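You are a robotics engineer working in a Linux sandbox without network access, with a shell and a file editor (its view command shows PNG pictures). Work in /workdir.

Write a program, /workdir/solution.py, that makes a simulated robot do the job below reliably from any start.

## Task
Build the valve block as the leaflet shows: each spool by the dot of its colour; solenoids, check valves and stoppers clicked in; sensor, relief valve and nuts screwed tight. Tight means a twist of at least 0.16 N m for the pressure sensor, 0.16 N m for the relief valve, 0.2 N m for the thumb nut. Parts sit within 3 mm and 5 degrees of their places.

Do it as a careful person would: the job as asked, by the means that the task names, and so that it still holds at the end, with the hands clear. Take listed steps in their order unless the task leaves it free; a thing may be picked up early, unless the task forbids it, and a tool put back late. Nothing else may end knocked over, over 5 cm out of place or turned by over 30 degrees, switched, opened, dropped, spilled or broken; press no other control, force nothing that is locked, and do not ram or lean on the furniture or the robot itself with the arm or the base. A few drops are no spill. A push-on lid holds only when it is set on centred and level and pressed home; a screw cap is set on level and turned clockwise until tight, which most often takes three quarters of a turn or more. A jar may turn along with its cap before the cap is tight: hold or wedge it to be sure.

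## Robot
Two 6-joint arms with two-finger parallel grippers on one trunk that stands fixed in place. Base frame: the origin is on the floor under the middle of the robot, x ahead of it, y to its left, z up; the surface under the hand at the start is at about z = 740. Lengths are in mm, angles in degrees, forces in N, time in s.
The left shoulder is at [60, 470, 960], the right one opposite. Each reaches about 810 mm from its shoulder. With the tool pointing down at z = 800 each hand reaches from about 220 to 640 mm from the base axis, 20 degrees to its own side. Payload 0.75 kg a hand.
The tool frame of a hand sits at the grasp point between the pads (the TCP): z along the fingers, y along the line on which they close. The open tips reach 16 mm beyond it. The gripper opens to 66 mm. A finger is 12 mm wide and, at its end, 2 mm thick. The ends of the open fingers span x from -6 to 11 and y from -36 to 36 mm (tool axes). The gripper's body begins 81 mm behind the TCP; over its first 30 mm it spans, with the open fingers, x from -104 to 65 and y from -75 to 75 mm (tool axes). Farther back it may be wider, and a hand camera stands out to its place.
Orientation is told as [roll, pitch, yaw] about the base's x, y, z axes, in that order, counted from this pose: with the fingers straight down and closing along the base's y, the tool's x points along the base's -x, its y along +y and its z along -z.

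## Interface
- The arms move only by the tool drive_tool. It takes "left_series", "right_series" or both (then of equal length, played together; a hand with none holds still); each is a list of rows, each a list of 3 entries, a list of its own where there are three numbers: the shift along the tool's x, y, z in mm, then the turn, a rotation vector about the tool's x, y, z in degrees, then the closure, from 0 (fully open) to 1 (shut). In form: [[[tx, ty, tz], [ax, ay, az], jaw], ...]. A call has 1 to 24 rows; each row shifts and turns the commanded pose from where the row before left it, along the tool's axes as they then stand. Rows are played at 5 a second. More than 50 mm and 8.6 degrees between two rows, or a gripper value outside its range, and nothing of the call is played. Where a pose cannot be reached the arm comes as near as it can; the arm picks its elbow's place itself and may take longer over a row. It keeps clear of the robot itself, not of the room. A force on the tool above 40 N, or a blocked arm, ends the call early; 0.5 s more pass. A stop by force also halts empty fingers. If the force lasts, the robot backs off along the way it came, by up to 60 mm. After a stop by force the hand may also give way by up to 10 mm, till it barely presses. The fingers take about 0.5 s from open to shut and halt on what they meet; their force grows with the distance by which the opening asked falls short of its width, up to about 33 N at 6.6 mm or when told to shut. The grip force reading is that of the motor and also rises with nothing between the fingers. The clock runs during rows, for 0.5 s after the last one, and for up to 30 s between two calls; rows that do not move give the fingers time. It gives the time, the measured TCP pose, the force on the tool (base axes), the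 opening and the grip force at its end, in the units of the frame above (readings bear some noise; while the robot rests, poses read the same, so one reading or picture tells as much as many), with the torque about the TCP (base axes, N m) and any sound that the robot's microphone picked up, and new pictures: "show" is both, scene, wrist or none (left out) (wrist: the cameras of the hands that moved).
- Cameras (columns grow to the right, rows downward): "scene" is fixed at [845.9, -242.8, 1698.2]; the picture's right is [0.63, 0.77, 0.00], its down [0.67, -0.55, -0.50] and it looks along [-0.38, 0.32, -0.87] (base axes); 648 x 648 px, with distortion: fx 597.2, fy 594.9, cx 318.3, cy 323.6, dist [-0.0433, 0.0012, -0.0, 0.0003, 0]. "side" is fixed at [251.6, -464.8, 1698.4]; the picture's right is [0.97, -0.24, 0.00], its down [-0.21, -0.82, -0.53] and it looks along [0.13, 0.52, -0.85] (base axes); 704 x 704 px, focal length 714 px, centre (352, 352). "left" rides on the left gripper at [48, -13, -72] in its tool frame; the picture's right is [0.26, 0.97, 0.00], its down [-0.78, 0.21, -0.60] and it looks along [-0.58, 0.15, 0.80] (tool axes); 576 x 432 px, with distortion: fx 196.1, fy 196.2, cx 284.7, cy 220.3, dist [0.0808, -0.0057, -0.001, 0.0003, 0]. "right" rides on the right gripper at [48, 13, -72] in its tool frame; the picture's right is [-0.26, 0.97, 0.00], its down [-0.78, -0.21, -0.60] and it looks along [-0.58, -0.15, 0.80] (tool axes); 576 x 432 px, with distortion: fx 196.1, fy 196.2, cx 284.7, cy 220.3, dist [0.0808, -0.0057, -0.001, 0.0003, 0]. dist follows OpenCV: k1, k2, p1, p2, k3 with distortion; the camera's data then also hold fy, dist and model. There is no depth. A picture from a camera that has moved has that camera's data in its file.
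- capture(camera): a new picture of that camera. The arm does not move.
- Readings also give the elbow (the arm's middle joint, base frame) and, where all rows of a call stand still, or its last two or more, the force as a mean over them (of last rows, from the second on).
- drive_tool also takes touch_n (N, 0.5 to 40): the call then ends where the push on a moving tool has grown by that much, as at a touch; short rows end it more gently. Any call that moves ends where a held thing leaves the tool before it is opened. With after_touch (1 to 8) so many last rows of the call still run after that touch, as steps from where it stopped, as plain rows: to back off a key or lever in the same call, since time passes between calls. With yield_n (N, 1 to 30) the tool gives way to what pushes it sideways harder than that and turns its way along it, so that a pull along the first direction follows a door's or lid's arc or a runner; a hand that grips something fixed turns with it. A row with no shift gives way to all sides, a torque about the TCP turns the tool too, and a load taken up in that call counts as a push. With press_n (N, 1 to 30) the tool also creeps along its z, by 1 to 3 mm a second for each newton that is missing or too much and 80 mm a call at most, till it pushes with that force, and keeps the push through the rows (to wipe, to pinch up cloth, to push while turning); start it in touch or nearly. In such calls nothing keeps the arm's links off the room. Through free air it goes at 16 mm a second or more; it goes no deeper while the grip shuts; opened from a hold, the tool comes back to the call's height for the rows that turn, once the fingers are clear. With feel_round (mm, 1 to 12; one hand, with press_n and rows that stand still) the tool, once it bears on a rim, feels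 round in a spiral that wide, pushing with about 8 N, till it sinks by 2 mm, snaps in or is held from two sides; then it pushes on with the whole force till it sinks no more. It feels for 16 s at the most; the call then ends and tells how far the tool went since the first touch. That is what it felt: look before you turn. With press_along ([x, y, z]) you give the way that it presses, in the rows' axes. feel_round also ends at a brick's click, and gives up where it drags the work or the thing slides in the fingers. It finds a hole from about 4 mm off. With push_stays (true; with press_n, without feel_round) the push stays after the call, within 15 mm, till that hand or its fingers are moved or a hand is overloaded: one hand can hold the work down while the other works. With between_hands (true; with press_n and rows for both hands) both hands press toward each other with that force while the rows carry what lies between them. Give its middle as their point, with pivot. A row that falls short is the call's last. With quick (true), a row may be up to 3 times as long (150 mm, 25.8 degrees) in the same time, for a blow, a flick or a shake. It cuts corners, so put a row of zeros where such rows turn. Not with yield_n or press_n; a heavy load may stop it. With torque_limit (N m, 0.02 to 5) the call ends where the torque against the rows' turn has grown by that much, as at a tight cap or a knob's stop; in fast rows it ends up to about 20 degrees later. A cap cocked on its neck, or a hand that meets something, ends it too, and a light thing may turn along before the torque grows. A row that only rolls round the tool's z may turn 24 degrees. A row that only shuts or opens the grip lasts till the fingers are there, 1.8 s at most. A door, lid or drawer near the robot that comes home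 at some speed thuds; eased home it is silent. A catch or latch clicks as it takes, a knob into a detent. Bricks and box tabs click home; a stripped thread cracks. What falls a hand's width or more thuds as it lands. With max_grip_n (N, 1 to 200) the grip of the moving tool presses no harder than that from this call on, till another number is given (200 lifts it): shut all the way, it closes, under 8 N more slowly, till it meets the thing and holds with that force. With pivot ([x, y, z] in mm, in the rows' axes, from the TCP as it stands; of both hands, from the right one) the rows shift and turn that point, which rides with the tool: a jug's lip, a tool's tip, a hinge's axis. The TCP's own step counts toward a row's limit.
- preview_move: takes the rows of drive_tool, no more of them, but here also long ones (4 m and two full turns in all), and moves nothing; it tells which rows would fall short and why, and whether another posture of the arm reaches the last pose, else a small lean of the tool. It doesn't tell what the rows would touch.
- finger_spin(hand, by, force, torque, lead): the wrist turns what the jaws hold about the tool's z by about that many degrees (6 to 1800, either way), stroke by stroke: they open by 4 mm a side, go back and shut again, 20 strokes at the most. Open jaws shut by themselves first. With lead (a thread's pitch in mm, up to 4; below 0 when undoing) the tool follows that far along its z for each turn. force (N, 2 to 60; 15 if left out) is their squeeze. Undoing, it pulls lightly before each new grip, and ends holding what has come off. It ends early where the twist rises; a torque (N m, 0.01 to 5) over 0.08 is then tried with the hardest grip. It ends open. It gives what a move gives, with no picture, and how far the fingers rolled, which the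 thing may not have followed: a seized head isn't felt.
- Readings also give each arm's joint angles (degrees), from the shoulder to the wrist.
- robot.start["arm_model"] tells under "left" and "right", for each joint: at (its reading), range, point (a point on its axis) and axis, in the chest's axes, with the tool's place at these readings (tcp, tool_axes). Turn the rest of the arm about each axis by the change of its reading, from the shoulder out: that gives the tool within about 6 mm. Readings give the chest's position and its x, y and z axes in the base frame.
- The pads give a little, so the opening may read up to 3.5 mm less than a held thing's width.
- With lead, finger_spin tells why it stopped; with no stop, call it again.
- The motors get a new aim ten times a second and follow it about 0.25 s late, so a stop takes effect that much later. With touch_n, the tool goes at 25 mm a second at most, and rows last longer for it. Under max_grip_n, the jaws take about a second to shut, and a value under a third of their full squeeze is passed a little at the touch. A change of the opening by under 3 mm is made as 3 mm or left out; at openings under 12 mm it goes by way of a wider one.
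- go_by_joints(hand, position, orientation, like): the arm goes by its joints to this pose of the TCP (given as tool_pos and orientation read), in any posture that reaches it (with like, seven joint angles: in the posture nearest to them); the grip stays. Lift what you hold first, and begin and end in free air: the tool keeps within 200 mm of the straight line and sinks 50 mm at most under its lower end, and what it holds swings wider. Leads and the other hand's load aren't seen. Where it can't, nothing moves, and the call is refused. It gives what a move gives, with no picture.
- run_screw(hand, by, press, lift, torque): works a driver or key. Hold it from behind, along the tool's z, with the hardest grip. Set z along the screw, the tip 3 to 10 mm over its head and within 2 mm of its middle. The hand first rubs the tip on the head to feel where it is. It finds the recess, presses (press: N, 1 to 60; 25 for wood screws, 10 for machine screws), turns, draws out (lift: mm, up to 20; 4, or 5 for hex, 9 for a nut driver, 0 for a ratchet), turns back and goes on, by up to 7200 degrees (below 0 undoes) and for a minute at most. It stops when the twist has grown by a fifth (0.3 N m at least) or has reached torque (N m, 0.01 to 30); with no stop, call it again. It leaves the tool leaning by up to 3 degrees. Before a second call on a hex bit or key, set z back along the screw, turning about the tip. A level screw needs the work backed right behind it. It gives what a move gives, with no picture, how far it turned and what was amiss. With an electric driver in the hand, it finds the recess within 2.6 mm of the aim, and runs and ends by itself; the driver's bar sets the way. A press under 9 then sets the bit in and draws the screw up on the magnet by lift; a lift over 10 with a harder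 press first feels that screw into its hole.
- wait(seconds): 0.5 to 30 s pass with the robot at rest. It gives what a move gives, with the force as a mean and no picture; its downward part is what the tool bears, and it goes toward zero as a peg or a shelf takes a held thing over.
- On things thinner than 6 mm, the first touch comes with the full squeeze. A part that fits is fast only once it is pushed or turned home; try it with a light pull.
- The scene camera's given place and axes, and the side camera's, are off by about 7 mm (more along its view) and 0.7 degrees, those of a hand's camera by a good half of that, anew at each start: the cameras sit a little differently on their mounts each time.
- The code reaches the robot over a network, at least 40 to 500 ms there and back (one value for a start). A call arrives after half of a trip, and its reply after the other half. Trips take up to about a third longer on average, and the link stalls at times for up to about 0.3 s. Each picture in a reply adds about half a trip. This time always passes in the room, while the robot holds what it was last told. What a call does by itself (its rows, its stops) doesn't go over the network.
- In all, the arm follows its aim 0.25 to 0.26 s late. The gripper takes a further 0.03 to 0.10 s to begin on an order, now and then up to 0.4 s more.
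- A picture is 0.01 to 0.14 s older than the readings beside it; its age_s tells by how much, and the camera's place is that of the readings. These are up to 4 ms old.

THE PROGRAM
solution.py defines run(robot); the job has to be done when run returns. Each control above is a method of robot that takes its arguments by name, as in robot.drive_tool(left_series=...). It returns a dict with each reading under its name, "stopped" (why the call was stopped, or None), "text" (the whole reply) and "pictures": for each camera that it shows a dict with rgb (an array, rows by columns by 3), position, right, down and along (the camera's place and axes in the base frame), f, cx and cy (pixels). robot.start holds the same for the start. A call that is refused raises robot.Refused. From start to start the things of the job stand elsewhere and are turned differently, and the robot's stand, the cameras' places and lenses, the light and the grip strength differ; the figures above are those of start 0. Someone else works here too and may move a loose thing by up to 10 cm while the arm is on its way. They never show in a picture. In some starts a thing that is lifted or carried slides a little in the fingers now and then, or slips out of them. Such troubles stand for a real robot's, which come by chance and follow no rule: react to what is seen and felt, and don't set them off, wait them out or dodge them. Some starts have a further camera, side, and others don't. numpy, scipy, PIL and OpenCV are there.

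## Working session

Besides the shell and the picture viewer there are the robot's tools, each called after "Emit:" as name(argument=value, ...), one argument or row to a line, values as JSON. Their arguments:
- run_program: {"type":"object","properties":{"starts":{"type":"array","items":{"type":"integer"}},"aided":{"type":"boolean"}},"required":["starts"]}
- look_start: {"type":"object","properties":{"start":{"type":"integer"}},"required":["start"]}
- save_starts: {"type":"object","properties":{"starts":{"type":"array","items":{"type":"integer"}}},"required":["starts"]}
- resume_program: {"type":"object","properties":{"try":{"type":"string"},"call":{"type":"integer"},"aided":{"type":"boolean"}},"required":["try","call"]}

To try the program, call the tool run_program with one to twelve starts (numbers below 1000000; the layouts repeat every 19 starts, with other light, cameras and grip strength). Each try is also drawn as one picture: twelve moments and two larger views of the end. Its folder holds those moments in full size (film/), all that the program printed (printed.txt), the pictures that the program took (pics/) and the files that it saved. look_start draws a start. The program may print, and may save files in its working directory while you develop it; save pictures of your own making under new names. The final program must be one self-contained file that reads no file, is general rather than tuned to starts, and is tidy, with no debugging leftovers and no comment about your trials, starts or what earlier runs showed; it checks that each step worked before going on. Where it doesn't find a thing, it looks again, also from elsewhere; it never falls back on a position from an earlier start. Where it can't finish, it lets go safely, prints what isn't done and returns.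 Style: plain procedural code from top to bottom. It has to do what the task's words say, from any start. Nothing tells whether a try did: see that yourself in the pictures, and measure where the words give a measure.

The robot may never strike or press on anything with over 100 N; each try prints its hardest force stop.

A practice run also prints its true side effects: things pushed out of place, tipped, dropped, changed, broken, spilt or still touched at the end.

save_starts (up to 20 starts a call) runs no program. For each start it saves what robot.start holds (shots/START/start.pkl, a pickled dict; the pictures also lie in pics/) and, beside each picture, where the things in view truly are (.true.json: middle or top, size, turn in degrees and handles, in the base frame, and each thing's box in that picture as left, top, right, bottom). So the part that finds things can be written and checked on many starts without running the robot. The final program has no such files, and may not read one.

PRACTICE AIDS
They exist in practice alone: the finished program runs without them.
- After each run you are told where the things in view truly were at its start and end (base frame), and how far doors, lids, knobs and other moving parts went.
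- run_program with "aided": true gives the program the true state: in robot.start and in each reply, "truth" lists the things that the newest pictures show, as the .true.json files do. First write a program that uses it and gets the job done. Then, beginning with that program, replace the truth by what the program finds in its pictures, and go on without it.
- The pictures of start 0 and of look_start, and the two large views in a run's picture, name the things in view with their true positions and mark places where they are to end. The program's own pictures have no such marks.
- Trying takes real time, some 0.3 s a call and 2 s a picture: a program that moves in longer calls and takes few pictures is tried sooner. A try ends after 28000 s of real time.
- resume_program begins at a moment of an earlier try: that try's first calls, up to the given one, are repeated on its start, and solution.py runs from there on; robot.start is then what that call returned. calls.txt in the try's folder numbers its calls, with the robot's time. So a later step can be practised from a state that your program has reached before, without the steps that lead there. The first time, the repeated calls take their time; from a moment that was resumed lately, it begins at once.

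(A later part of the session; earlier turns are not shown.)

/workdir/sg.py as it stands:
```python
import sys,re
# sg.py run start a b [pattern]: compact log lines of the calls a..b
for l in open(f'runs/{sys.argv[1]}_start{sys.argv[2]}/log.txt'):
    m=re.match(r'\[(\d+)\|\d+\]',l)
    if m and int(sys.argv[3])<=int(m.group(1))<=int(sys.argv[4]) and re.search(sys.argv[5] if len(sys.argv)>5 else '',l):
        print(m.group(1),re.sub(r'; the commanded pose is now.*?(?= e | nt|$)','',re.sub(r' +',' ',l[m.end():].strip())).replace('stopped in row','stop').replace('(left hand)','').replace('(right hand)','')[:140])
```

```bash
cd /workdir; grep -E "TROUBLE|take_up <|= look_before False|set_aside|search" runs/031_start111/log.txt | sed -E 's/ +/ /g' | cut -c1-110 | head -48; n=$(grep -m1 -E "TROUBLE.*(solenoid|held thing)" runs/031_start111/log.txt | sed -E 's/\[([0-9]+).*/\1/'); python3 sg.py 031 111 $((n-7)) $((n+1)) | sed -E 's/ T-?0\.[0-9]+//' | cut -c1-120
```

```text
[36|174] = look_before False 
[36|174] search red spool
[44|204] = look_before False 
[44|204] search red spool
[52|235] = look_before False 
[52|235] search red spool
[60|267] = look_before False 
[60|267] search red spool
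[68|298] = look_before False 
[68|298] search red spool
[77|331] = look_before False 
[77|331] search red spool
[85|364] = look_before False 
[85|364] search red spool
[93|396] take_up <right red spool 458,52,764 b-23 cost 0/2 -> seat 467,-35,784>
[115|443] take_up <left red spool 462,145,769 b-45 cost 0/5 -> seat 467,-123,784>
[137|486] take_up <left blue spool 582,281,766 b-30 cost 0/3 -> seat 467,-79,784>
[156|521] take_up <left blue spool 369,205,764 b-53 cost 0/8 -> seat 466,-167,784>
[185|580] take_up <left solenoid 349,145,754 b-45 cost 0/6 -> seat 467,-79,820>
[204|627] take_up <right solenoid 572,-50,754 b-112 cost 0/18 -> table 328,80,754>
[211|641] TROUBLE the solenoid fell out of the fingers
[212|643] search solenoid
[219|667] = look_before False 
[221|671] take_up <left solenoid 313,67,754 b-53 cost 0/5 -> seat 467,-35,820>
[238|710] take_up <left solenoid 613,148,755 b-90 cost 0/20 -> table 328,80,754>
[255|746] take_up <right solenoid 324,80,756 b60 cost 0/5 -> seat 466,-167,820>
[276|792] take_up <left solenoid 589,41,755 b120 cost 0/23 -> table 328,80,754>
[291|826] take_up <right solenoid 328,80,755 b53 cost 0/8 -> seat 467,-123,820>
[298|840] TROUBLE the arm was stopped on its way: stopped in row 5 (right hand): the held thing left the tool;
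[299|842] search solenoid
[322|914] search solenoid
[341|977] search solenoid
[359|1031] search solenoid
[377|1087] search solenoid
[394|1140] search solenoid
[411|1193] search solenoid
[428|1249] search solenoid
[445|1302] search solenoid
[445|1302] search solenoid
[445|1302] search solenoid
[445|1302] search solenoid
[445|1302] search solenoid
[445|1302] search solenoid
[445|1302] search solenoid
[445|1302] search solenoid
[445|1302] search solenoid
[445|1302] search solenoid
[445|1302] search solenoid
204 . r 11 133.7,55.8,7.8 m 1.6,-1.1,-0.1 F 1,1,1 w66.0 PIC
204 review [2] <solenoid 572,-50,754 t90 y48 sh0.56>
204 measure <solenoid 572,-48,754 t90 y49 sh0.65 sn1.18> 2 e 0.0,-0.4,0.2 t90 y49
204 = look_before True
204 take_up <right solenoid 572,-50,754 b-112 cost 0/18 -> table 328,80,754>
205 . r 6 132.1,58.5,-18.6 m -0.0,1.6,1.5 F 0,1,1 w47.0
206 . r 5 130.7,59.1,-36.7 m -1.4,2.2,0.4 F -5,-4,0 w47.0
207 . r 3 131.2,59.2,-36.6 m -0.9,2.2,0.5 F -2,-2,1 w27.2
208 . r 6 129.0,58.7,4.7 m -2.2,-0.4,-3.7 F 0,0,-3 w27.2 e -0.3,-0.3,0.7 t90 y-21
208 put_down right <solenoid 328,80,754 t90 y60> -0.9,0.5,-0.0
209 . r 12 -114.6,187.5,6.3 m -1.6,-0.4,-2.0 F 1,1,-1 w27.2 PIC e 0.4,-1.0,0.1 t90 y-47
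210 . r 4 -112.2,190.1,-25.2 m 0.8,2.3,4.6 F 2,3,-1 w0.0 stop 4 : the held thing left the tool e -16.0,-15.6,-11.2 t90 y
211 . r 0 -112.9,189.5,-25.8 m 0.1,1.6,4.0 F -1,-1,0 w0.0 e -15.3,-15.0,-10.7 t90 y-66
211 TROUBLE the solenoid fell out of the fingers
212 . r 6 -113.4,189.8,17.5 m -0.5,0.3,-1.7 F 0,-1,-2 w0.0
212 search solenoid
```

```bash
cd /workdir && ls && wc -l src/* && cat src/50_plan.py
```

```text
V.pkl
V2.pkl
V3.pkl
bak
build.py
chk.py
ck
cl.py
colours.pkl
dev
e_1.py
e_2.py
e_3.py
e_4.py
e_5.py
e_6.py
e_7.py
ed.py
held.pkl
lagrows.pkl
li.py
lint.py
log.txt
ls_truth.py
mk.py
mont.py
o1.txt
o2.txt
o3.txt
o7.txt
p1.py
parts0.pkl
pics
runs
seg.py
sg.py
shots
solution.py
src
st.py
start0
t1.py
t10.py
t11.py
t12.py
t13.py
t14.py
t15.py
t16.py
t17.py
t18.py
t19.py
t2.py
t20.py
t21.py
t22.py
t23.py
t24.py
t25.py
t26.py
t27.py
t28.py
t3.py
t30.py
t31.py
t32.py
t33.py
t34.py
t35.py
t36.py
t37.py
t38.py
t39.py
t4.py
t40.py
t41.py
t42.py
t43.py
t44.py
t45.py
t5.py
t50.py
t51.py
t52.py
t53.py
t54.py
t55.py
t56.py
t57.py
t58.py
t59.py
t6.py
t60.py
t61.py
t62.py
t63.py
t64.py
t65.py
t66.py
t67.py
t68.py
t7.py
t70.py
t71.py
t72.py
t73.py
t74.py
t75.py
t76.py
t77.pkl
t77.py
t78.py
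t79.py
t8.py
t80.pkl
t80.py
t81.py
t82.py
t83.py
t84.py
t85.py
t86.py
t9.py
tr.py
v
   118 src/00_head.py
   154 src/10_geometry.py
   145 src/15_world.py
   204 src/20_motion.py
   254 src/30_fixtures.py
   137 src/35_bench.py
   418 src/40_parts.py
   283 src/50_plan.py
   339 src/55_looking.py
   374 src/60_handling.py
   154 src/70_main.py
  2580 total


# ---------------------------------------------------------------- planning the grasps

CRAMPED = np.array([np.inf, 8.0, 4.5, 2.2, 0.8, 0.0, 0.0, 0.0])
HOVER = 45.0
REGRASP_COST = 9.0


def firm_grip(kind, height, depth, axis):
    """A part's middle in the tool frame and the width at which the fingers meet it, when it is gripped at about some height.

    The grip moves along the part till no finger's edge bears on a step, which would squeeze it out. Gives how far it moved, too.
    """
    p = np.array([3.5, 0, depth]) - (height - half_length(kind)) * axis
    if kind == "strap":
        return p, 2 * stack(kind)[2][0], 0
    face = np.array([(x, 0, z) for z in np.arange(16, -30, -1.5)
                     for x in np.linspace(*(np.interp(z, FINGER[:, 0], FINGER[:, k]) for k in (1, 2)), 9)]) - p
    low, high, radii, _ = stack(kind)
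    along, shifts = (face @ axis)[:, None], np.arange(-9, 9.1, 0.5)[:, None, None]
    room = (radii ** 2 - (face ** 2).sum(1, keepdims=True) + along ** 2) * (along + shifts > low) * (along + shifts < high)
    widths = 2 * np.sqrt(np.maximum(room.max((1, 2)), 0))
    firm = (ndimage.maximum_filter1d(widths, 11) - ndimage.minimum_filter1d(widths, 11) < 2.5) & (ndimage.minimum_filter1d(widths, 19) > 0)
    moved = np.where(firm & (np.abs(shifts.ravel()) < 4.6), np.abs(shifts.ravel() - 0.1), 12 + np.abs(shifts.ravel()))
    k = moved.argmin()
    return p - shifts[k, 0] * axis, widths[k], moved[k]


def grasps(kind):
    """The ways to hold a part, in the tool frame. The usual ones grip it where it can be fitted from."""
    key = ("grasps", kind)
    if key not in STATE:
        rows, (depth, *heights) = [], GRIPS[kind]
        for height in heights:
            for less, play in ((0, 9.0), (3 * (depth < 9), 6.5), (12 - depth, 6.5)):
                for axis in about(1, -np.arange(-180, 180, 7.5)) @ -UP:
                    p, width, moved = firm_grip(kind, height, depth + less, axis)
                    usual = height == heights[0] and depth + less < 12 or kind == "strap"
                    cost = 0.3 * less + (play < 9) + 2 * (height != heights[0]) + 3 * (depth + less >= 12) + 0.5 * max(moved - 1, 0)
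                    rows.append((p, axis, [0, 1, 0], depth + less, width, width + play, cost, usual))
        length = 2 * half_length(kind)
        for side, lean, depth, x in product((1, -1) if length < 60 else (), (0, 10, -10), (7, 9.5, 11.5), (0, 2, 3.5, 5, 7)):
            cost = 4 + abs(x - 3.5) + 3 * (depth > 10) + abs(lean) / 5
            rows.append(([x, 0, depth], about(0, lean)[:, 1] * side, [1, 0, 0], depth, length, length + 8 + abs(lean) / 10, cost, False))
        STATE[key] = dict(zip(("p", "axis", "across", "depth", "width", "opening", "cost", "usual"), map(np.array, zip(*rows))))
    return STATE[key]


def grasp(kind, index):
    return {"kind": kind, "index": index, **{name: column[index] for name, column in grasps(kind).items()}}


def tool_for(held, p, axis, line):
    """The tool pose that puts a held part at a place and along an axis, with the grasp's cross line along a given line."""
    line = unit(line - axis * (line * axis).sum(-1, keepdims=True))
    axes = (np.stack([axis + 0 * line, line, cross(axis + 0 * line, line)], -1)
            @ np.stack([held["axis"], held["across"], cross(held["axis"], held["across"])], -2))
    return p - apply(axes, held["p"]), axes


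def way_in(axes):
    """The steepest line along which the open fingers pass by what lies between them."""
    return unit(UP - axes[..., 1] * axes[..., 2:, 1])


def cross_lines(kind, axis, exact):
    """The lines square to a part's axis along which it may be gripped."""
    rolls = np.arange(0, 360, 7.5 if exact else 20)
    if abs(axis[2]) < 0.7:
        rolls = np.add.outer([0.0, 180.0], np.arange(-50, 51, 10) if exact else [-20, 0, 20]).ravel()
    rolls = np.radians([0, 180] if kind == "strap" else rolls)
    u, v = square_to(axis)
    return np.outer(np.cos(rolls), u) + np.outer(np.sin(rolls), v)


def tool_cost(hand, p, axes, rise, opening, maps, floor):
    """How awkward tool poses are that are reached from above: infinite where they can't be had."""
    q = posture(hand, p, axes)
    good = np.nonzero(slack(hand, q) > 0)[0]
    room = np.full(len(q), -1.0)
    room[good] = np.minimum(slack(hand, q[good]), slack(hand, posture(hand, p[good] + way_in(axes[good]) * rise, axes[good])))
    cost = np.where(room > 0, np.maximum(14 - room, 0) / 5 + np.maximum(25 - q[:, 4], 0) / 8 + np.abs(q[:, 3]) / 70 + np.abs(q[:, 5]) / 250
                    + (angle_between(axes[:, :, 2], -UP) / 35) ** 2 + np.abs(axes[:, 2, 1]) * 6, np.inf)
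    good = np.nonzero(room > 0)[0]
    if maps is not None and len(good):
        fingers = (finger_points(0) + opening[good, None, None, None] * np.array([[[0, 0.5, 0]], [[0, -0.5, 0]]])).reshape(len(good), -1, 3)
        fingers = (p[good, None] + fingers @ back(axes[good])).astype(np.float32)
        free = (fingers[..., 2] > height_at(maps[..., 0], fingers) - 0.8).all(1)
        cost[good[~free]], good, fingers = np.inf, good[free], fingers[free]
        if len(good):
            fingers[..., 2] = np.maximum(fingers[..., 2], floor + 9.5)
            body = arm_clearance(hand, maps, q[good], np.zeros((0, 3)))
            margin = np.minimum(np.maximum(clearance(maps, fingers), 0), np.where(body < 8, body * 0.6, body))
            cost[good] += CRAMPED[np.searchsorted(MARGINS, margin, side="right")]
    return cost


def loosened(held, axis, slip):
    """Grasps in which the closing fingers are to swing a part round by some degrees and to shift it by some mm, and its axis then."""
    swing, shift = slip
    return ({**held, "p": held["p"] + [0, shift, 0], "opening": held["opening"] + 0.7 * abs(swing) + 2 * abs(shift)},
            about(2, swing) @ axis)


def floor_under(p):
    return height_at(STATE["heights"], p + ring(4) * 4).min()


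def grasp_costs(kind, places, axis, wanted, maps=None, rise=HOVER, slip=(0, 0), path=False):
    """For a part at some places, or along a path of them: the cost of each wanted grasp by each hand, and its cross line."""
    table, axis = loosened(grasps(kind), axis, slip)
    lines, wanted = cross_lines(kind, axis, maps is not None), wanted & (table["opening"] <= FULL_OPENING)
    shift, axes = tool_for({name: table[name][:, None] for name in ("p", "axis", "across")}, np.zeros(3), axis, lines[None])
    kept = np.nonzero((axes[..., 2, 2] < -0.5) & (np.abs(axes[..., 2, 1]) < 0.6) & wanted[:, None])
    p, axes = (places[:, None] + shift[kept]).reshape(-1, 3), np.tile(axes[kept], (len(places), 1, 1))
    opening = np.tile(table["opening"][kept[0]], len(places))
    costs = np.full((len(places), 2) + shift.shape[:2], np.inf, np.float32)
    floor = floor_under(places[0])
    for k, hand in enumerate(SIDE):
        costs[:, k][:, kept[0], kept[1]] = tool_cost(hand, p, axes, rise, opening, maps, floor).reshape(len(places), -1)
    costs = costs.max(0) if path else costs
    return costs.min(-1) + table["cost"] / 2, lines[costs.argmin(-1)]


def pick_costs(part, maps, freedom):
    """For each hand and grasp: the cost of taking a part up, the cross line, and the slip as the fingers close."""
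    kind, table = part["kind"], grasps(part["kind"])
    slips = [(0, 0)]
    if freedom > 2 and kind != "strap":
        slips += [(0, 7), (0, -7), (0, 14), (0, -14), (0, 21), (0, -21)]
        if abs(part["axis"][2]) < 0.4:
            slips += [(swing * a, shift * b) for swing, shift in ((7, 0), (15, 0), (30, 0), (43, 0), (15, 9), (30, 4))
                      for a in (1, -1) for b in (1, -1)]
    slips = np.array(list(dict.fromkeys(slips)))
    middle = (np.abs(((table["p"] - [3.5, 0, 9]) * table["axis"]).sum(1)) < 14) & (table["axis"][:, 1] == 0)
    costs, lines = (np.concatenate(column) for column in zip(*(
        grasp_costs(kind, part["p"][None], part["axis"], (table["usual"] | (freedom > 1)) & (middle | (abs(slip[0]) < 10)), maps, slip=slip)
        for slip in slips)))
    costs = costs + (np.abs(slips) @ [0.11, 0.25] + 2 * slips.any(1))[:, None, None]
    best = costs.argmin(0)
    return costs.min(0) + part.get("failed", 0), np.take_along_axis(lines, best[None, ..., None], 0)[0], slips[best]


def seat(kind, x, y):
    """A part as it is to sit in the block."""
    half = STRAP_THICKNESS / 2 if kind == "strap" else half_length(kind)
    axis = about(2, STATE["fixture"]["block"][3])[:, 1] if kind == "strap" else UP
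    return {"kind": kind, "p": on_fixture("block", [x, y, FITS[kind][2] + half]), "axis": axis}


def raised_to(seat, height):
    """The middle of a part that stands over its seat with its lower end at some height over the block's top."""
    return seat["p"] + UP * (height - FITS[seat["kind"]][2])


def seat_costs(seat, maps):
    kind, (meets, let_go, _) = seat["kind"], FITS[seat["kind"]]
    costs, lines = grasp_costs(kind, raised_to(seat, let_go)[None], seat["axis"], grasps(kind)["usual"], maps, max(meets, 0) - let_go + 28)
    return costs[0] + STATE["failed"].get(kind, 0), lines[0]


def blame(hand, held):
    """Further costs for a grasp that failed and for those like it."""
    alike = angle_between(grasps(held["kind"])["axis"], held["axis"]) < 20
    return 1 + 3.0 * np.outer([other == hand for other in SIDE], alike)


def free_places(kind, maps, near):
    """Places on the mat with room for a part and the fingers, the nearest to a point first."""
    low, high = STATE["bench"]
    xs, ys = np.arange(low[0] + 55, STATE["fixture"]["block"][0] + 60, 14), np.arange(low[1] + 55, high[1] - 55, 14)
    grid = np.stack(np.meshgrid(xs, ys, [TABLE_Z]), -1).reshape(-1, 3)
    around = np.vstack([ring(8) * 12, ring(16) * (half_length(kind) + 10)]) + UP * 9.5
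    grid = grid[clearance(maps, grid[:, None] + around) >= MARGINS[-1]]
    places = np.zeros((0, 3))
    for place in grid[np.argsort(np.linalg.norm(grid[:, :2] - near[:2], axis=1))]:
        if len(places) < 40 and np.linalg.norm(places - place, axis=1).min(initial=99) > 50:
            places = np.vstack([places, place])
    return places


def stations(kind, maps, near, wanted):
    """Poses in which a part can be put down to be gripped anew, with a first guess at the costs of the grasps there."""
    places, poses, costs = free_places(kind, maps, near), [], [np.zeros((0, 2, len(wanted)))]
    for axis in [UP] * (kind != "check valve") + list(ring(12)) if len(places) else []:
        middles = places + UP * (half_length(kind) if axis[2] else stack(kind)[2].max())
        poses += [{"kind": kind, "p": p, "axis": axis} for p in middles]
        costs.append(grasp_costs(kind, middles, axis, wanted)[0] + 1.5)
    return poses, np.concatenate(costs)


def plan_move(part, seats, freedom, to_seat=True, holder=None):
    """The next move of a part toward one of some seats. Freedom 1 allows ways over the table, 2 any grasp, 3 slips."""
    kind, maps, usual = part["kind"], obstacles(part), grasps(part["kind"])["usual"]
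    if holder is None:
        source, source_lines, slips = pick_costs(part, maps, freedom)
    else:
        source, source_lines, slips = np.full((2, len(usual)), np.inf), np.zeros((2, len(usual), 3)), np.zeros((2, len(usual), 2))
        source[list(SIDE).index(holder), ARM[holder]["held"]["index"]] = 0
    ends, onward = list(seats), np.zeros(len(seats))
    costs, lines = (list(column) for column in zip(*(seat_costs(seat, maps) for seat in seats)))
    costs, wanted = np.array(costs), usual | (source.min(0) < source.min() + 4)
    if freedom and kind != "strap" and np.isfinite(source).any():
        poses, guessed = stations(kind, obstacles(), (part["p"] + seats[0]["p"]) / 2, wanted)
        ends, lines, costs = ends + poses, lines + [None] * len(poses), np.concatenate([costs, guessed])
        onward = np.append(onward, np.full(len(poses), np.inf))
    barred = np.where((np.arange(len(ends)) < len(seats))[:, None, None] & (slips.any(-1) | (not to_seat)), np.inf, 0)
    for _ in range(40):
        rests = [onward]
        for _ in range(2):
            holding = (costs + rests[-1][:, None, None]).min(0)
            rests.append(np.minimum(onward, (costs + holding).min((1, 2)) + REGRASP_COST))
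        chain, start = [], source + barred
        for rest in rests[::-1]:
            options = start + costs + rest[:, None, None]
            chain.append((options.min(),) + np.unravel_index(options.argmin(), options.shape))
            start = costs[chain[-1][1]]
            if chain[-1][1] < len(seats):
                break
        vague = [end for _, end, _, _ in chain if lines[end] is None]
        if not vague or not np.isfinite(chain[0][0]):
            break
        for end in vague:
            costs[end], lines[end] = (a[0] for a in grasp_costs(kind, ends[end]["p"][None], ends[end]["axis"], wanted, maps))
    total, end, hand, index = chain[0]
    if not np.isfinite(total) or lines[end] is None:
        return {"cost": np.inf}
    return {"cost": total, "part": part, "hand": list(SIDE)[hand], "grasp": index, "slip": slips[hand, index], "end": ends[end],
            "to seat": end < len(seats), "line": source_lines[hand, index], "end line": lines[end][hand, index]}


def best_move(parts, seats):
    """The best move of any of some parts; more freedom is taken only where the moves without it are awkward."""
    best = {"cost": np.inf}
    for freedom, enough in enumerate((REGRASP_COST + 6, REGRASP_COST + 14, REGRASP_COST + 20, np.inf)):
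        best = min([best] + [plan_move(part, seats, freedom) for part in parts], key=lambda move: move["cost"])
        if best["cost"] < enough:
            break
    return best


def push_goals(part):
    """Straight pushes after which a part could be taken up, as cost, direction and length, the best first.

    A lying part rolls square to its axis or slides along it.
    """
    maps, goals, lengths = obstacles(part), [], np.arange(22.0, 130, 12)
    hull = np.maximum(hull_points(part)[::3], [0, -np.inf, TABLE_Z + 5])
    ways = about(2, np.arange(0, 360, 90.0)) @ unit(part["axis"] * [1, 1, 0]) if abs(part["axis"][2]) < 0.7 else ring(12)
    for way in ways:
        costs = []
        for length in lengths:
            if clearance(maps, hull + way * length) >= 0 and length == lengths[len(costs)]:
                costs.append(min(pick_costs({**part, "p": part["p"] + way * length, "failed": 0}, maps, 2)[0].min(), 30))
        goals += [(np.mean(costs[max(k - 1, 0):k + 2]) + lengths[k] / 30 + 4 * abs(way @ part["axis"]), way, lengths[k])
                  for k in range(len(costs)) if costs[k] < 30]
    return sorted(goals, key=lambda goal: goal[0])


def plan_push(part):
    """The best move in which a long part, held by its upper end, pushes a part to where it can be taken up."""
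    maps, best = obstacles(part), {"cost": np.inf}
    pushers = [other for other in but(STATE["loose"], part) if 20 < half_length(other["kind"]) < 40]
    sources = [pick_costs(other, obstacles(other), 2) for other in pushers]
    axes = [UP] + [unit(UP + 0.6 * unit((shoulder - part["p"]) * [1, 1, 0])) for shoulder in STATE["shoulder"].values()]
    for gain, way, length in push_goals(part)[:30]:
        for kind, axis in product(sorted({other["kind"] for other in pushers}), axes) if gain + 6 < best["cost"] else ():
            radius, table = stack(kind)[2][0], grasps(kind)
            near = radius + 1 - ((hull_points(part) - part["p"]) @ way).min()
            path = part["p"] * [1, 1, 0] + np.outer(np.linspace(-near - 7, length - near, 5), way)
            path += UP * (TABLE_Z + 4 + radius * np.hypot(*axis[:2]))
            if clearance(maps, path[:, None] + ring(8) * radius).min() < MARGINS[1]:
                continue
            path += axis * half_length(kind)
            costs, lines = grasp_costs(kind, path, axis, ((GRIP_POINT - table["p"]) * table["axis"]).sum(1) > 4, maps, path=True)
            for other, (source, source_lines, slips) in zip(pushers, sources):
                if other["kind"] == kind and gain + (source + costs).min() < best["cost"]:
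                    at = np.unravel_index((source + costs).argmin(), costs.shape)
                    best = {"cost": gain + source[at] + costs[at], "part": other, "hand": list(SIDE)[at[0]], "grasp": at[1],
                            "slip": slips[at], "line": source_lines[at], "pushed": part, "shift": way * length,
                            "path": path[[0, -1]], "end axis": axis, "end line": lines[at]}
    return best
```

```bash
cd /workdir && cat src/70_main.py
```

```text
# ---------------------------------------------------------------- the job

def leaflet_steps():
    """The seats in the order of the leaflet, in groups of one kind."""
    steps = [[seat(kind, BORE_X, y) for y in BORE_Y if STATE["dots"][y] == kind] for kind in ("red spool", "blue spool")]
    steps += [[seat("solenoid", BORE_X, y) for y in BORE_Y], [seat("strap", BORE_X, 0)], [seat("nut", BORE_X, y) for y in STUD_Y]]
    steps += [[seat(kind, PORT_X, y) for y in ys] for kind, ys in (
        ("strainer", [90]), ("sensor", [90]), ("relief valve", [-90]), ("check valve", [54, -54]), ("stopper", [18, -18]))]
    return [seats for seats in steps if seats]


def carry_out(move):
    if look_before(move):
        take_up(move)
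        (put_in if move["to seat"] else put_down)(move["hand"], move["end"], move["end line"])


def catch_up():
    """Empties the hands and finds out where the parts are that were pushed or lost."""
    clear_hands()
    for part in STATE["loose"]:
        if part.pop("pushed", False) and is_loose(part):
            inspect(part)
    for kind in COUNTS:
        if lacking(kind) and (kind in STATE["last seen"] or not STATE["searches"]):
            search(kind)


def off_block(part):
    """How far a part lies beside the block; below zero on top of it."""
    block = STATE["fixture"]["block"]
    return (np.abs((part["p"] - block[:3]) @ about(2, block[3]))[:2] - FIXTURES["block"]["half"]).max()


def make_room(part):
    """For a part that can't be taken up: moves a neighbour out of the way, or else the part itself."""
    if not part["sure"]:
        return inspect(part)
    for other in sorted(but(STATE["loose"], part), key=lambda other: np.linalg.norm(other["p"] - part["p"]))[:4]:
        if np.isfinite(pick_costs(part, obstacles(part, other), 3)[0].min()):
            move = plan_move(other, seats_of(other["kind"]), 3, False)
            if np.isfinite(move["cost"]):
                return carry_out(move)
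    move = plan_push(part)
    if not np.isfinite(move["cost"]):
        part["sure"] = False
        raise Trouble("the %s can't be got at" % part["kind"])
    if look_before(move):
        push_aside(move)


def set_aside(part):
    """Does the next thing that brings a part to a free place on the mat."""
    part["set aside"] = part.get("set aside", 0) + 1
    move = plan_move(part, seats_of(part["kind"]), 3, False)
    if np.isfinite(move["cost"]):
        carry_out(move)
    else:
        make_room(part)


def shut_in(part, steps):
    """Whether the parts that are fitted before a part would make it hard to take up."""
    upto = [seats[0]["kind"] for seats in steps].index(part["kind"])
    if part["p"][0] < STATE["fixture"]["block"][0] + 30 and off_block(part) > 70 or "spool" in part["kind"]:
        return False
    later = obstacles(part, further=[seat for seats in steps[:upto + 1] for seat in seats])
    if pick_costs(part, later, 1)[0].min() < 8:
        return False
    now, cost = pick_costs(part, obstacles(part), 3)[0].min(), pick_costs(part, later, 3)[0].min()
    return cost >= max(8, now + 2)


def fetch_early(steps):
    """Brings the parts that the growing assembly would shut in to a free place."""
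    passed = []
    for _ in range(80):
        try:
            catch_up()
            parts = but(STATE["loose"], *passed)
            if not parts:
                return
            part = min(parts, key=lambda part: part.get("set aside", 0) // 3)
            if part.get("set aside", 0) < 14 and shut_in(part, steps):
                set_aside(part)
            else:
                passed.append(part)
        except Trouble as trouble:
            print("Trying again:", trouble)


def advance(seats):
    """Does the next thing that brings a part nearer to one of some empty seats. What lies on the block goes first."""
    kind = seats[0]["kind"]
    strays = [part for part in STATE["loose"] if off_block(part) < 0 and part.get("set aside", 0) < 6]
    parts = of_kind(STATE["loose"], kind)
    if strays:
        return set_aside(strays[0])
    if not parts:
        return search(kind)
    move = best_move(parts, seats)
    if np.isfinite(move["cost"]):
        carry_out(move)
    else:
        make_room(min(parts, key=lambda part: part["sure"]))


def do_step(seats):
    """Fills some seats, with a limited number of attempts. Tells whether that worked."""
    for _ in range(16 + 8 * len(seats)):
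        try:
            catch_up()
            begun = [part for part in STATE["fitted"] if not part["done"]]
            if begun:
                (screw_tight if begun[0]["kind"] in THREADS else press_home)(begun[0])
            elif empty(seats):
                advance(empty(seats))
            else:
                return True
        except Trouble as trouble:
            print("Trying again:", trouble)
    return False


def finish():
    """Sets down what is still held and takes the hands away."""
    for _ in range(4):
        try:
            clear_hands()
            for hand in SIDE:
                park(hand)
            return
        except Trouble as trouble:
            print("Trying again:", trouble)


def run(robot):
    begin(robot)
    try:
        survey()
    except Trouble as trouble:
        print("Nothing is fitted:", trouble)
        return
    steps = leaflet_steps()
    STATE["seats"] = sum(steps, [])
    fetch_early(steps)
    for seats in steps:
        if not do_step(seats):
            break
    finish()
    left = but(STATE["seats"], *[part["seat"] for part in STATE["fitted"] if part["done"]])
    print("Not done: " + ", ".join(seat["kind"] for seat in left) if left else "The valve block is built.")
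```

```bash
cd /workdir && cat src/55_looking.py
```

```text
# ---------------------------------------------------------------- looking with the hands

def park_posture(hand):
    return posture(hand, np.array([300.0, SIDE[hand] * 560, 1020]), tool_axes(0))


def park(hand):
    if np.abs(joints_now(hand) - park_posture(hand)).max() > 8:
        travel(hand, park_posture(hand), obstacles())


def take_turn(hand):
    """Gets the other arm out of the way."""
    for other in SIDE:
        if other != hand:
            park(other)


def hand_view(hand, reply):
    return make_view(reply["pictures"][hand], hand)


def view_from(hand, q, maps, opening=FULL_OPENING):
    take_turn(hand)
    ARM[hand]["jaw"] = closure(opening)
    return hand_view(hand, travel(hand, q, maps, 2, "wrist"))


def lofty_maps():
    """Maps for moving about while not all parts are known."""
    return np.maximum(obstacles(), np.float32(TABLE_Z + 105))


def look_postures(hand, target, maps, distances):
    """Postures in free air from which a hand's camera sees a place ahead of the open fingers, and where the camera is then."""
    yaw, pitch, distance = (a.ravel() for a in np.meshgrid(np.arange(-180, 180, 15.0), np.arange(-50, 51, 10.0), distances))
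    axes = np.concatenate([tool_axes(yaw, pitch)] + [tool_axes(yaw, pitch * 0.5) @ about(0, roll) for roll in (-25, 25)])
    eye = target - apply(axes, np.tile(distance, 3)[:, None] * (MOUNT_AXES[hand] @ unit([0, -0.5, 1])))
    q = posture(hand, eye - axes @ MOUNT_PLACE[hand], axes)
    good = np.nonzero((slack(hand, q) > 3) & (q[:, 4] > 20) & (eye[:, 2] - target[2] > 0.5 * np.tile(distance, 3)))[0]
    good = good[in_sight(STATE["heights"], target + UP * 4, eye[good])]
    if len(good):
        good = good[arm_clearance(hand, maps, q[good], finger_points(FULL_OPENING)[:, ::2]) >= MARGINS[-1]]
    return q[good], eye[good]


def find_block():
    """Looks for the block with every camera, before and after the arms make way. Gives the fixed cameras' views."""
    views = [make_view(picture, camera) for camera, picture in STATE["robot"].start["pictures"].items()]
    for hand in SIDE:
        set_order(hand)
        steer(hand, [park_posture(hand)])
    fixed = [make_view(call("capture", camera=camera)["pictures"][camera], camera) for camera in STATE["camera error"]]
    found = [find_fixture(view, "block") for view in views + fixed]
    for hand, side in SIDE.items():
        if max(score for score, _ in found) < 0.45:
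            for y in (280, 60):
                reply = steer(hand, [posture(hand, np.array([340.0, side * y, 1000]), tool_axes(0))], 2, show="wrist")
                found.append(find_fixture(hand_view(hand, reply), "block"))
            steer(hand, [park_posture(hand)])
    STATE["fixture"]["block"] = max(found, key=lambda option: option[0])[1]
    if any([sight(view, "block", 3) for view in fixed]):
        calibrate()
    STATE["heights"] = height_map()
    return fixed


def unlike_postures(hand, target, count):
    """Postures for looking at a place that differ as much as may be, the plainest first."""
    q = look_postures(hand, target, lofty_maps(), (200, 260))[0]
    q = q[(slack(hand, q) > 6) & (np.abs(q[:, 5]) < 130) & (np.abs(q[:, 3]) < 75)]
    chosen = [q[np.abs(q[:, 3:] - [0, 80, 0]).sum(1).argmin()]] if len(q) else []
    for _ in range(count - 1 if len(q) else 0):
        chosen.append(q[np.min([np.linalg.norm((q - other) * [1, 2, 1, 1, 1, 0.5], axis=1) for other in chosen], 0).argmax()])
    return chosen


def sight_fixtures(view, degrees):
    return any([sight(view, name, degrees) for name, pose in STATE["fixture"].items() if in_picture(view, project(view, pose[:3]), 20)])


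def calibrate_arm(hand, tray, views):
    """Learns an arm's errors from pictures of the block and of the tray on its side, which it adds to the views."""
    sightings = 0
    for name, count in (("block", 5), (tray, 2)):
        if name not in STATE["fixture"]:
            likely = on_fixture("block", FIXTURES[name]["likely"])
            STATE["fixture"][name] = max((find_fixture(view, name, likely) for view in views), key=lambda option: option[0])[1]
        options = unlike_postures(hand, STATE["fixture"][name][:3], count + 4)
        planned = options[:1] + sorted(options[1:count], key=lambda q: q[5])
        for k, q in enumerate(planned + options[count:]):
            if k < count or sightings < 4:
                views.append(view_from(hand, q, lofty_maps()))
                if sight_fixtures(views[-1], 10 if sightings < 1 else 5 if sightings < 4 else 3):
                    sightings += 1
                    calibrate()
        if sightings < 3:
            raise Trouble("the block could not be made out")
        ARM[hand]["calibrated"] = True
        for view in views:
            place_view(view)
    STATE["lens"][hand] = {name: views[-1][name] for name in ("rgb", "f", "centre", "dist", "hidden")}


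def bench_spots():
    """Places all over the bench where a part could be."""
    (low, high), block = STATE["bench"], STATE["fixture"]["block"]
    xs, ys = np.arange(STAND_FRONT + 20, block[0] + 290, 40), np.arange(block[1] - 560, block[1] + 561, 40)
    spots = np.stack(np.meshgrid(xs, ys, [0.0]), -1).reshape(-1, 3)
    spots[:, 2] = height_at(STATE["heights"], spots) + 12
    return spots[(spots[:, 2] < block[2] + 14) & (spots[:, :2] > low).all(1) & (spots[:, :2] < high).all(1)]


def shows(hand, p, axes, spots):
    """How well a hand's camera shows some spots from each of many poses, from 0 to 0.6."""
    lens, way = STATE["lens"][hand], (spots - p[:, None]).astype(np.float32)
    uv, distance = pixels(lens, way @ axes.astype(np.float32)), np.linalg.norm(way, axis=2)
    good = in_picture(lens, uv, 15) & ~unseen(lens, uv) & (way[..., 2] < -0.5 * distance)
    for rise in (12, 26, 42):
        passed = spots + way * (rise / np.minimum(way[..., 2:], -1))
        good &= passed[..., 2] > height_at(STATE["heights"], passed)
    return 0.6 * good * np.clip((480 - distance) / 220, 0, 1)


def sweep(spots, count, least, views=()):
    """Takes up to so many pictures, till each spot is shown from two sides or little more is to be gained."""
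    maps, options, chosen, need = lofty_maps(), {}, {hand: [] for hand in SIDE}, np.ones(len(spots))
    for view in views:
        if view["camera"] in SIDE:
            need *= 1 - shows(view["camera"], view["p"][None], view["axes"][None], spots)[0]
    for hand, side in SIDE.items():
        x, y, yaw, pitch = STATE["random"].uniform([220, -150, -180, -30], [680, 720, 180, 25], (1500, 4)).T
        q = posture(hand, np.column_stack([x, y * side, 0 * x + TABLE_Z + 165]), tool_axes(yaw, pitch))
        q = q[(slack(hand, q) > 5) & (np.abs(q[:, 5]) < 110)]
        q = q[arm_clearance(hand, maps, q, finger_points(FULL_OPENING)[:, ::2]) >= MARGINS[-1]]
        options[hand] = q, shows(hand, *camera_pose(hand, q - ARM[hand]["error"][:6], ARM[hand]["error"]), spots)
    for _ in range(count):
        gain, k, hand = max((gains.max(), gains.argmax(), hand) for hand in SIDE for gains in [options[hand][1] @ need ** 2])
        if gain > least:
            chosen[hand].append(options[hand][0][k])
            need *= 1 - options[hand][1][k]
    fresh = []
    for hand in sorted(SIDE, key=lambda hand: -np.abs(joints_now(hand) - park_posture(hand)).max()):
        for _ in range(len(chosen[hand])):
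            nearest = np.argmin([np.abs(q - joints_now(hand)).max() for q in chosen[hand]])
            fresh.append(view_from(hand, chosen[hand].pop(nearest), maps))
    return fresh


def dot_colour(views, y):
    place, redness = on_fixture("block", [DOT_X, y, 0]), 0.0
    for view in best_views(views, place, 5):
        red, _, blue = sample(view["rgb"], project(view, place + ring(6) * 2)).mean(0) * STATE["gain"][view["camera"]]
        redness += (red - blue) / (red + blue + 1)
    return "red" if redness > 0 else "blue"


def survey():
    """Calibrates the arms and finds the fixtures, the dots' colours and the parts."""
    views = find_block()
    for hand, tray in (("left", "short tray"), ("right", "long tray")):
        calibrate_arm(hand, tray, views)
    balance_colours(views)
    find_bench(views)
    fresh = sweep(bench_spots(), 14, 2.0, views)
    for view in fresh + [view for view in views if view["camera"] not in SIDE]:
        sight_fixtures(view, 1 if view["camera"] in SIDE else 3)
    calibrate()
    views = [view for view in views + fresh if any(seen["camera"] == view["camera"] for seen in STATE["sightings"])]
    for view in views:
        place_view(view)
    balance_colours(views)
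    find_bench(views)
    STATE["dots"] = {y: dot_colour(views, y) + " spool" for y in BORE_Y}
    STATE["counts"].update({kind: list(STATE["dots"].values()).count(kind) for kind in ("red spool", "blue spool")})
    add_parts(views, ["strap"])
    for strap in STATE["loose"]:
        if strap["p"][2] > TABLE_Z + 12:
            STATE["rest"] = np.append(strap["p"] - UP * STRAP_THICKNESS / 2, STATE["fixture"]["block"][3])
            STATE["heights"] = height_map()
    for view in views:
        view.pop("evidence", None)
    add_parts(views, COUNTS)


# ---------------------------------------------------------------- keeping track of the parts

def loose_part(kind, p, axis, share=0.6):
    return {"kind": kind, "p": p, "axis": axis, "share": share, "sure": False}


def of_kind(parts, kind):
    return [part for part in parts if part["kind"] == kind]


def but(parts, *left_out):
    return [part for part in parts if not any(part is other for other in left_out)]


def still_to_fit(kind):
    return STATE["counts"][kind] - len(of_kind(STATE["fitted"], kind))


def seats_of(kind):
    return of_kind(STATE["seats"], kind)


def empty(seats):
    return but(seats, *[part["seat"] for part in STATE["fitted"]])


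def lacking(kind):
    return len(of_kind(STATE["loose"], kind)) < still_to_fit(kind)


def is_loose(part):
    return any(other is part for other in STATE["loose"])


def forget(part):
    STATE["loose"] = but(STATE["loose"], part)
    STATE["last seen"][part["kind"]] = part["p"]


def hollowness(part, views):
    """From -1 to 1: how clearly the views show a stopper's upper end dark and hollow and its lower end solid."""
    total, weights, circle = 0.0, 0.3, ring(12)[:, :2] @ np.array(square_to(part["axis"]))
    for view in views:
        facing = unit(view["p"] - part["p"]) @ part["axis"]
        end = part["p"] + part["axis"] * np.sign(facing) * half_length(part["kind"])
        uv = project(view, end + np.array([2.5 * circle, 6.5 * circle]))
        middle, rim = sample(view["rgb"], uv)[..., 0] + 10.0
        free = view["free"].take(pixel_index(view, uv[0])).all()
        weight = np.clip(abs(facing) * 3 - 0.8, 0, 1) * free * view["f"][0] / np.linalg.norm(view["p"] - end)
        total += weight * np.sign(facing) * np.clip(np.log(np.percentile(rim, 70) / np.median(middle)) * 4 - 1, -1, 1)
        weights += weight
    return total / weights


def measure(part, views, others):
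    """A part fitted anew to some views; a squat one is tried in all the ways in which it can rest."""
    kind, views = part["kind"], [free_pixels(view, others) for view in views]
    axes = [part["axis"]] + ([UP, -UP] + list(ring(6)) if kind in ("nut", "stopper") else [])
    options = [climb(kind, part["p"][None], axis[None], views, (2, 1.5, 1, 0.5)) for axis in axes]
    if kind == "stopper":
        options = [refine(option, views) for option in options]
        options += [rated({**option, "axis": -option["axis"]}, views) for option in options]
        new = max(options, key=lambda option: option["share"] * option["seen"] + 0.1 * hollowness(option, views)
                  + 0.025 * option["axis"] @ (part["axis"] + UP) - 0.5 * oddness(kind, option["p"][None], option["axis"][None])[0])
    else:
        new = refine(max(options, key=lambda option: option["merit"]), views)
    if abs(new["axis"][2]) > 0.985:
        new["axis"] = UP * np.sign(new["axis"][2])
    return {**new, "views": views}


def add_parts(views, kinds, doubtful=(), centre=np.zeros(3), reach=np.inf):
    """Adds to the loose parts what some views show near a place. Of a kind that has too many, the least sure go."""
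    loose, whole = STATE["loose"], np.isinf(reach)
    wanted = {kind: 0 for kind in COUNTS}
    wanted.update({kind: still_to_fit(kind) - sum(whole or part["sure"] for part in of_kind(loose, kind)) for kind in kinds})
    found = find_parts(views, loose + STATE["fitted"], wanted, doubtful, centre, reach)
    for part in found:
        new = measure(part, part["views"], but(loose + STATE["fitted"] + found, part))
        if new["seen"] > 0.25 and new["share"] > (0.2 if lacking(new["kind"]) else 0.55):
            STATE["loose"] = STATE["loose"] + [loose_part(new["kind"], new["p"], new["axis"], new["share"])]
    for kind in kinds:
        ranked = sorted(of_kind(STATE["loose"], kind),
                        key=lambda part: -part["share"] - part["sure"] - (np.linalg.norm(part["p"] - centre) < reach))
        STATE["loose"] = but(STATE["loose"], *ranked[still_to_fit(kind):])


def review(views, target):
    """Brings a loose part and its neighbours up to date from close views. The part is forgotten unless they show it."""
    doubtful, dropped, centre, reach = [], [], target["p"], 75.0
    for part in sorted(STATE["loose"], key=lambda part: np.linalg.norm(part["p"] - centre)):
        near = best_views(views, part["p"], 4)
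        if part is not target and (np.linalg.norm(part["p"][:2] - centre[:2]) > reach or not near):
            continue
        new = measure(part, near, but(STATE["loose"] + STATE["fitted"], part)) if near else {"seen": 0.0}
        if new["seen"] > 0.25 and new["share"] > 0.4:
            if len(near) > 1 or part is target:
                part.update(p=new["p"], axis=new["axis"], share=new["share"], sure=True)
        elif new["seen"] > 0.25 or part is target:
            forget(part)
            dropped.append(part)
            doubtful += [new] * int(new["seen"] > 0.25)
    known = list(STATE["loose"])
    add_parts(views, COUNTS, doubtful, centre, reach + 90 * bool(dropped))
    for new in but(STATE["loose"], *known):
        for old in of_kind(dropped, new["kind"]):
            if np.linalg.norm(old["p"] - new["p"]) < 15 and is_loose(new) and not is_loose(old):
                old.update(new, sure=old is target or len(best_views(views, new["p"], 2)) > 1)
                STATE["loose"] = but(STATE["loose"], new) + [old]


def look_from_aside(hand, part, eyes, next_q):
    """A picture of a part that adds the most to those from some places."""
    q, eye = look_postures(hand, part["p"], obstacles(part), (150, 190, 240))
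    if not len(q):
        return []
    toward = eye - part["p"]
    alike = sum(np.maximum(50 - angle_between(toward, other - part["p"]), 0) for other in eyes)
    askew = np.abs(np.abs(angle_between(toward, part["axis"]) - 90) - 45 * (part["kind"] == "stopper"))
    cost = alike + np.linalg.norm(toward, axis=1) / 4 + np.abs(q - next_q).max(1) / 6 + askew / 3
    return [view_from(hand, q[cost.argmin()], obstacles())]


def inspect(part):
    """Looks at a part from two sides with the hand that comes closer."""
    views = []
    for hand in sorted(list(SIDE) * 3, key=lambda hand: np.linalg.norm(STATE["shoulder"][hand] - part["p"])):
        if len(best_views(views, part["p"], 2)) < 2:
            views += look_from_aside(hand, part, [view["p"] for view in views], joints_now(hand))
    review(views, part)
    STATE["looks"] = views if is_loose(part) else []


def search(kind):
    """Looks for a missing part round the place where it was last, also in the holes there, and then all over the bench."""
    spots, last = bench_spots(), STATE["last seen"].pop(kind, None)
    STATE["looks"] = []
    if last is not None:
        views = sweep(spots[np.linalg.norm(spots[:, :2] - last[:2], axis=1) < 150], 5, 0.7)
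        for seat in empty(seats_of(kind)) if FITS[kind][1] < -20 else ():
            near = [free_pixels(view, STATE["loose"] + STATE["fitted"]) for view in best_views(views, seat["p"] + UP * 20, 4)]
            if len(near) > 1 and lacking(kind) and min(rated(seat, [view])["share"] for view in near) > 0.3:
                STATE["fitted"].append({**seat, "seat": seat, "done": True})
        add_parts(views, COUNTS, (), last, 220)
    if lacking(kind) and STATE["searches"] < 8:
        STATE["searches"] += 1
        views, unsure = sweep(spots, 20, 1.5), [part for part in STATE["loose"] if not part["sure"] and part["kind"] != "strap"]
        STATE["loose"] = but(STATE["loose"], *unsure)
        add_parts(views, COUNTS)
        for part in unsure:
            if lacking(part["kind"]) and not any(overlap(part, other) for other in STATE["loose"]):
                STATE["loose"] = STATE["loose"] + [part]
```

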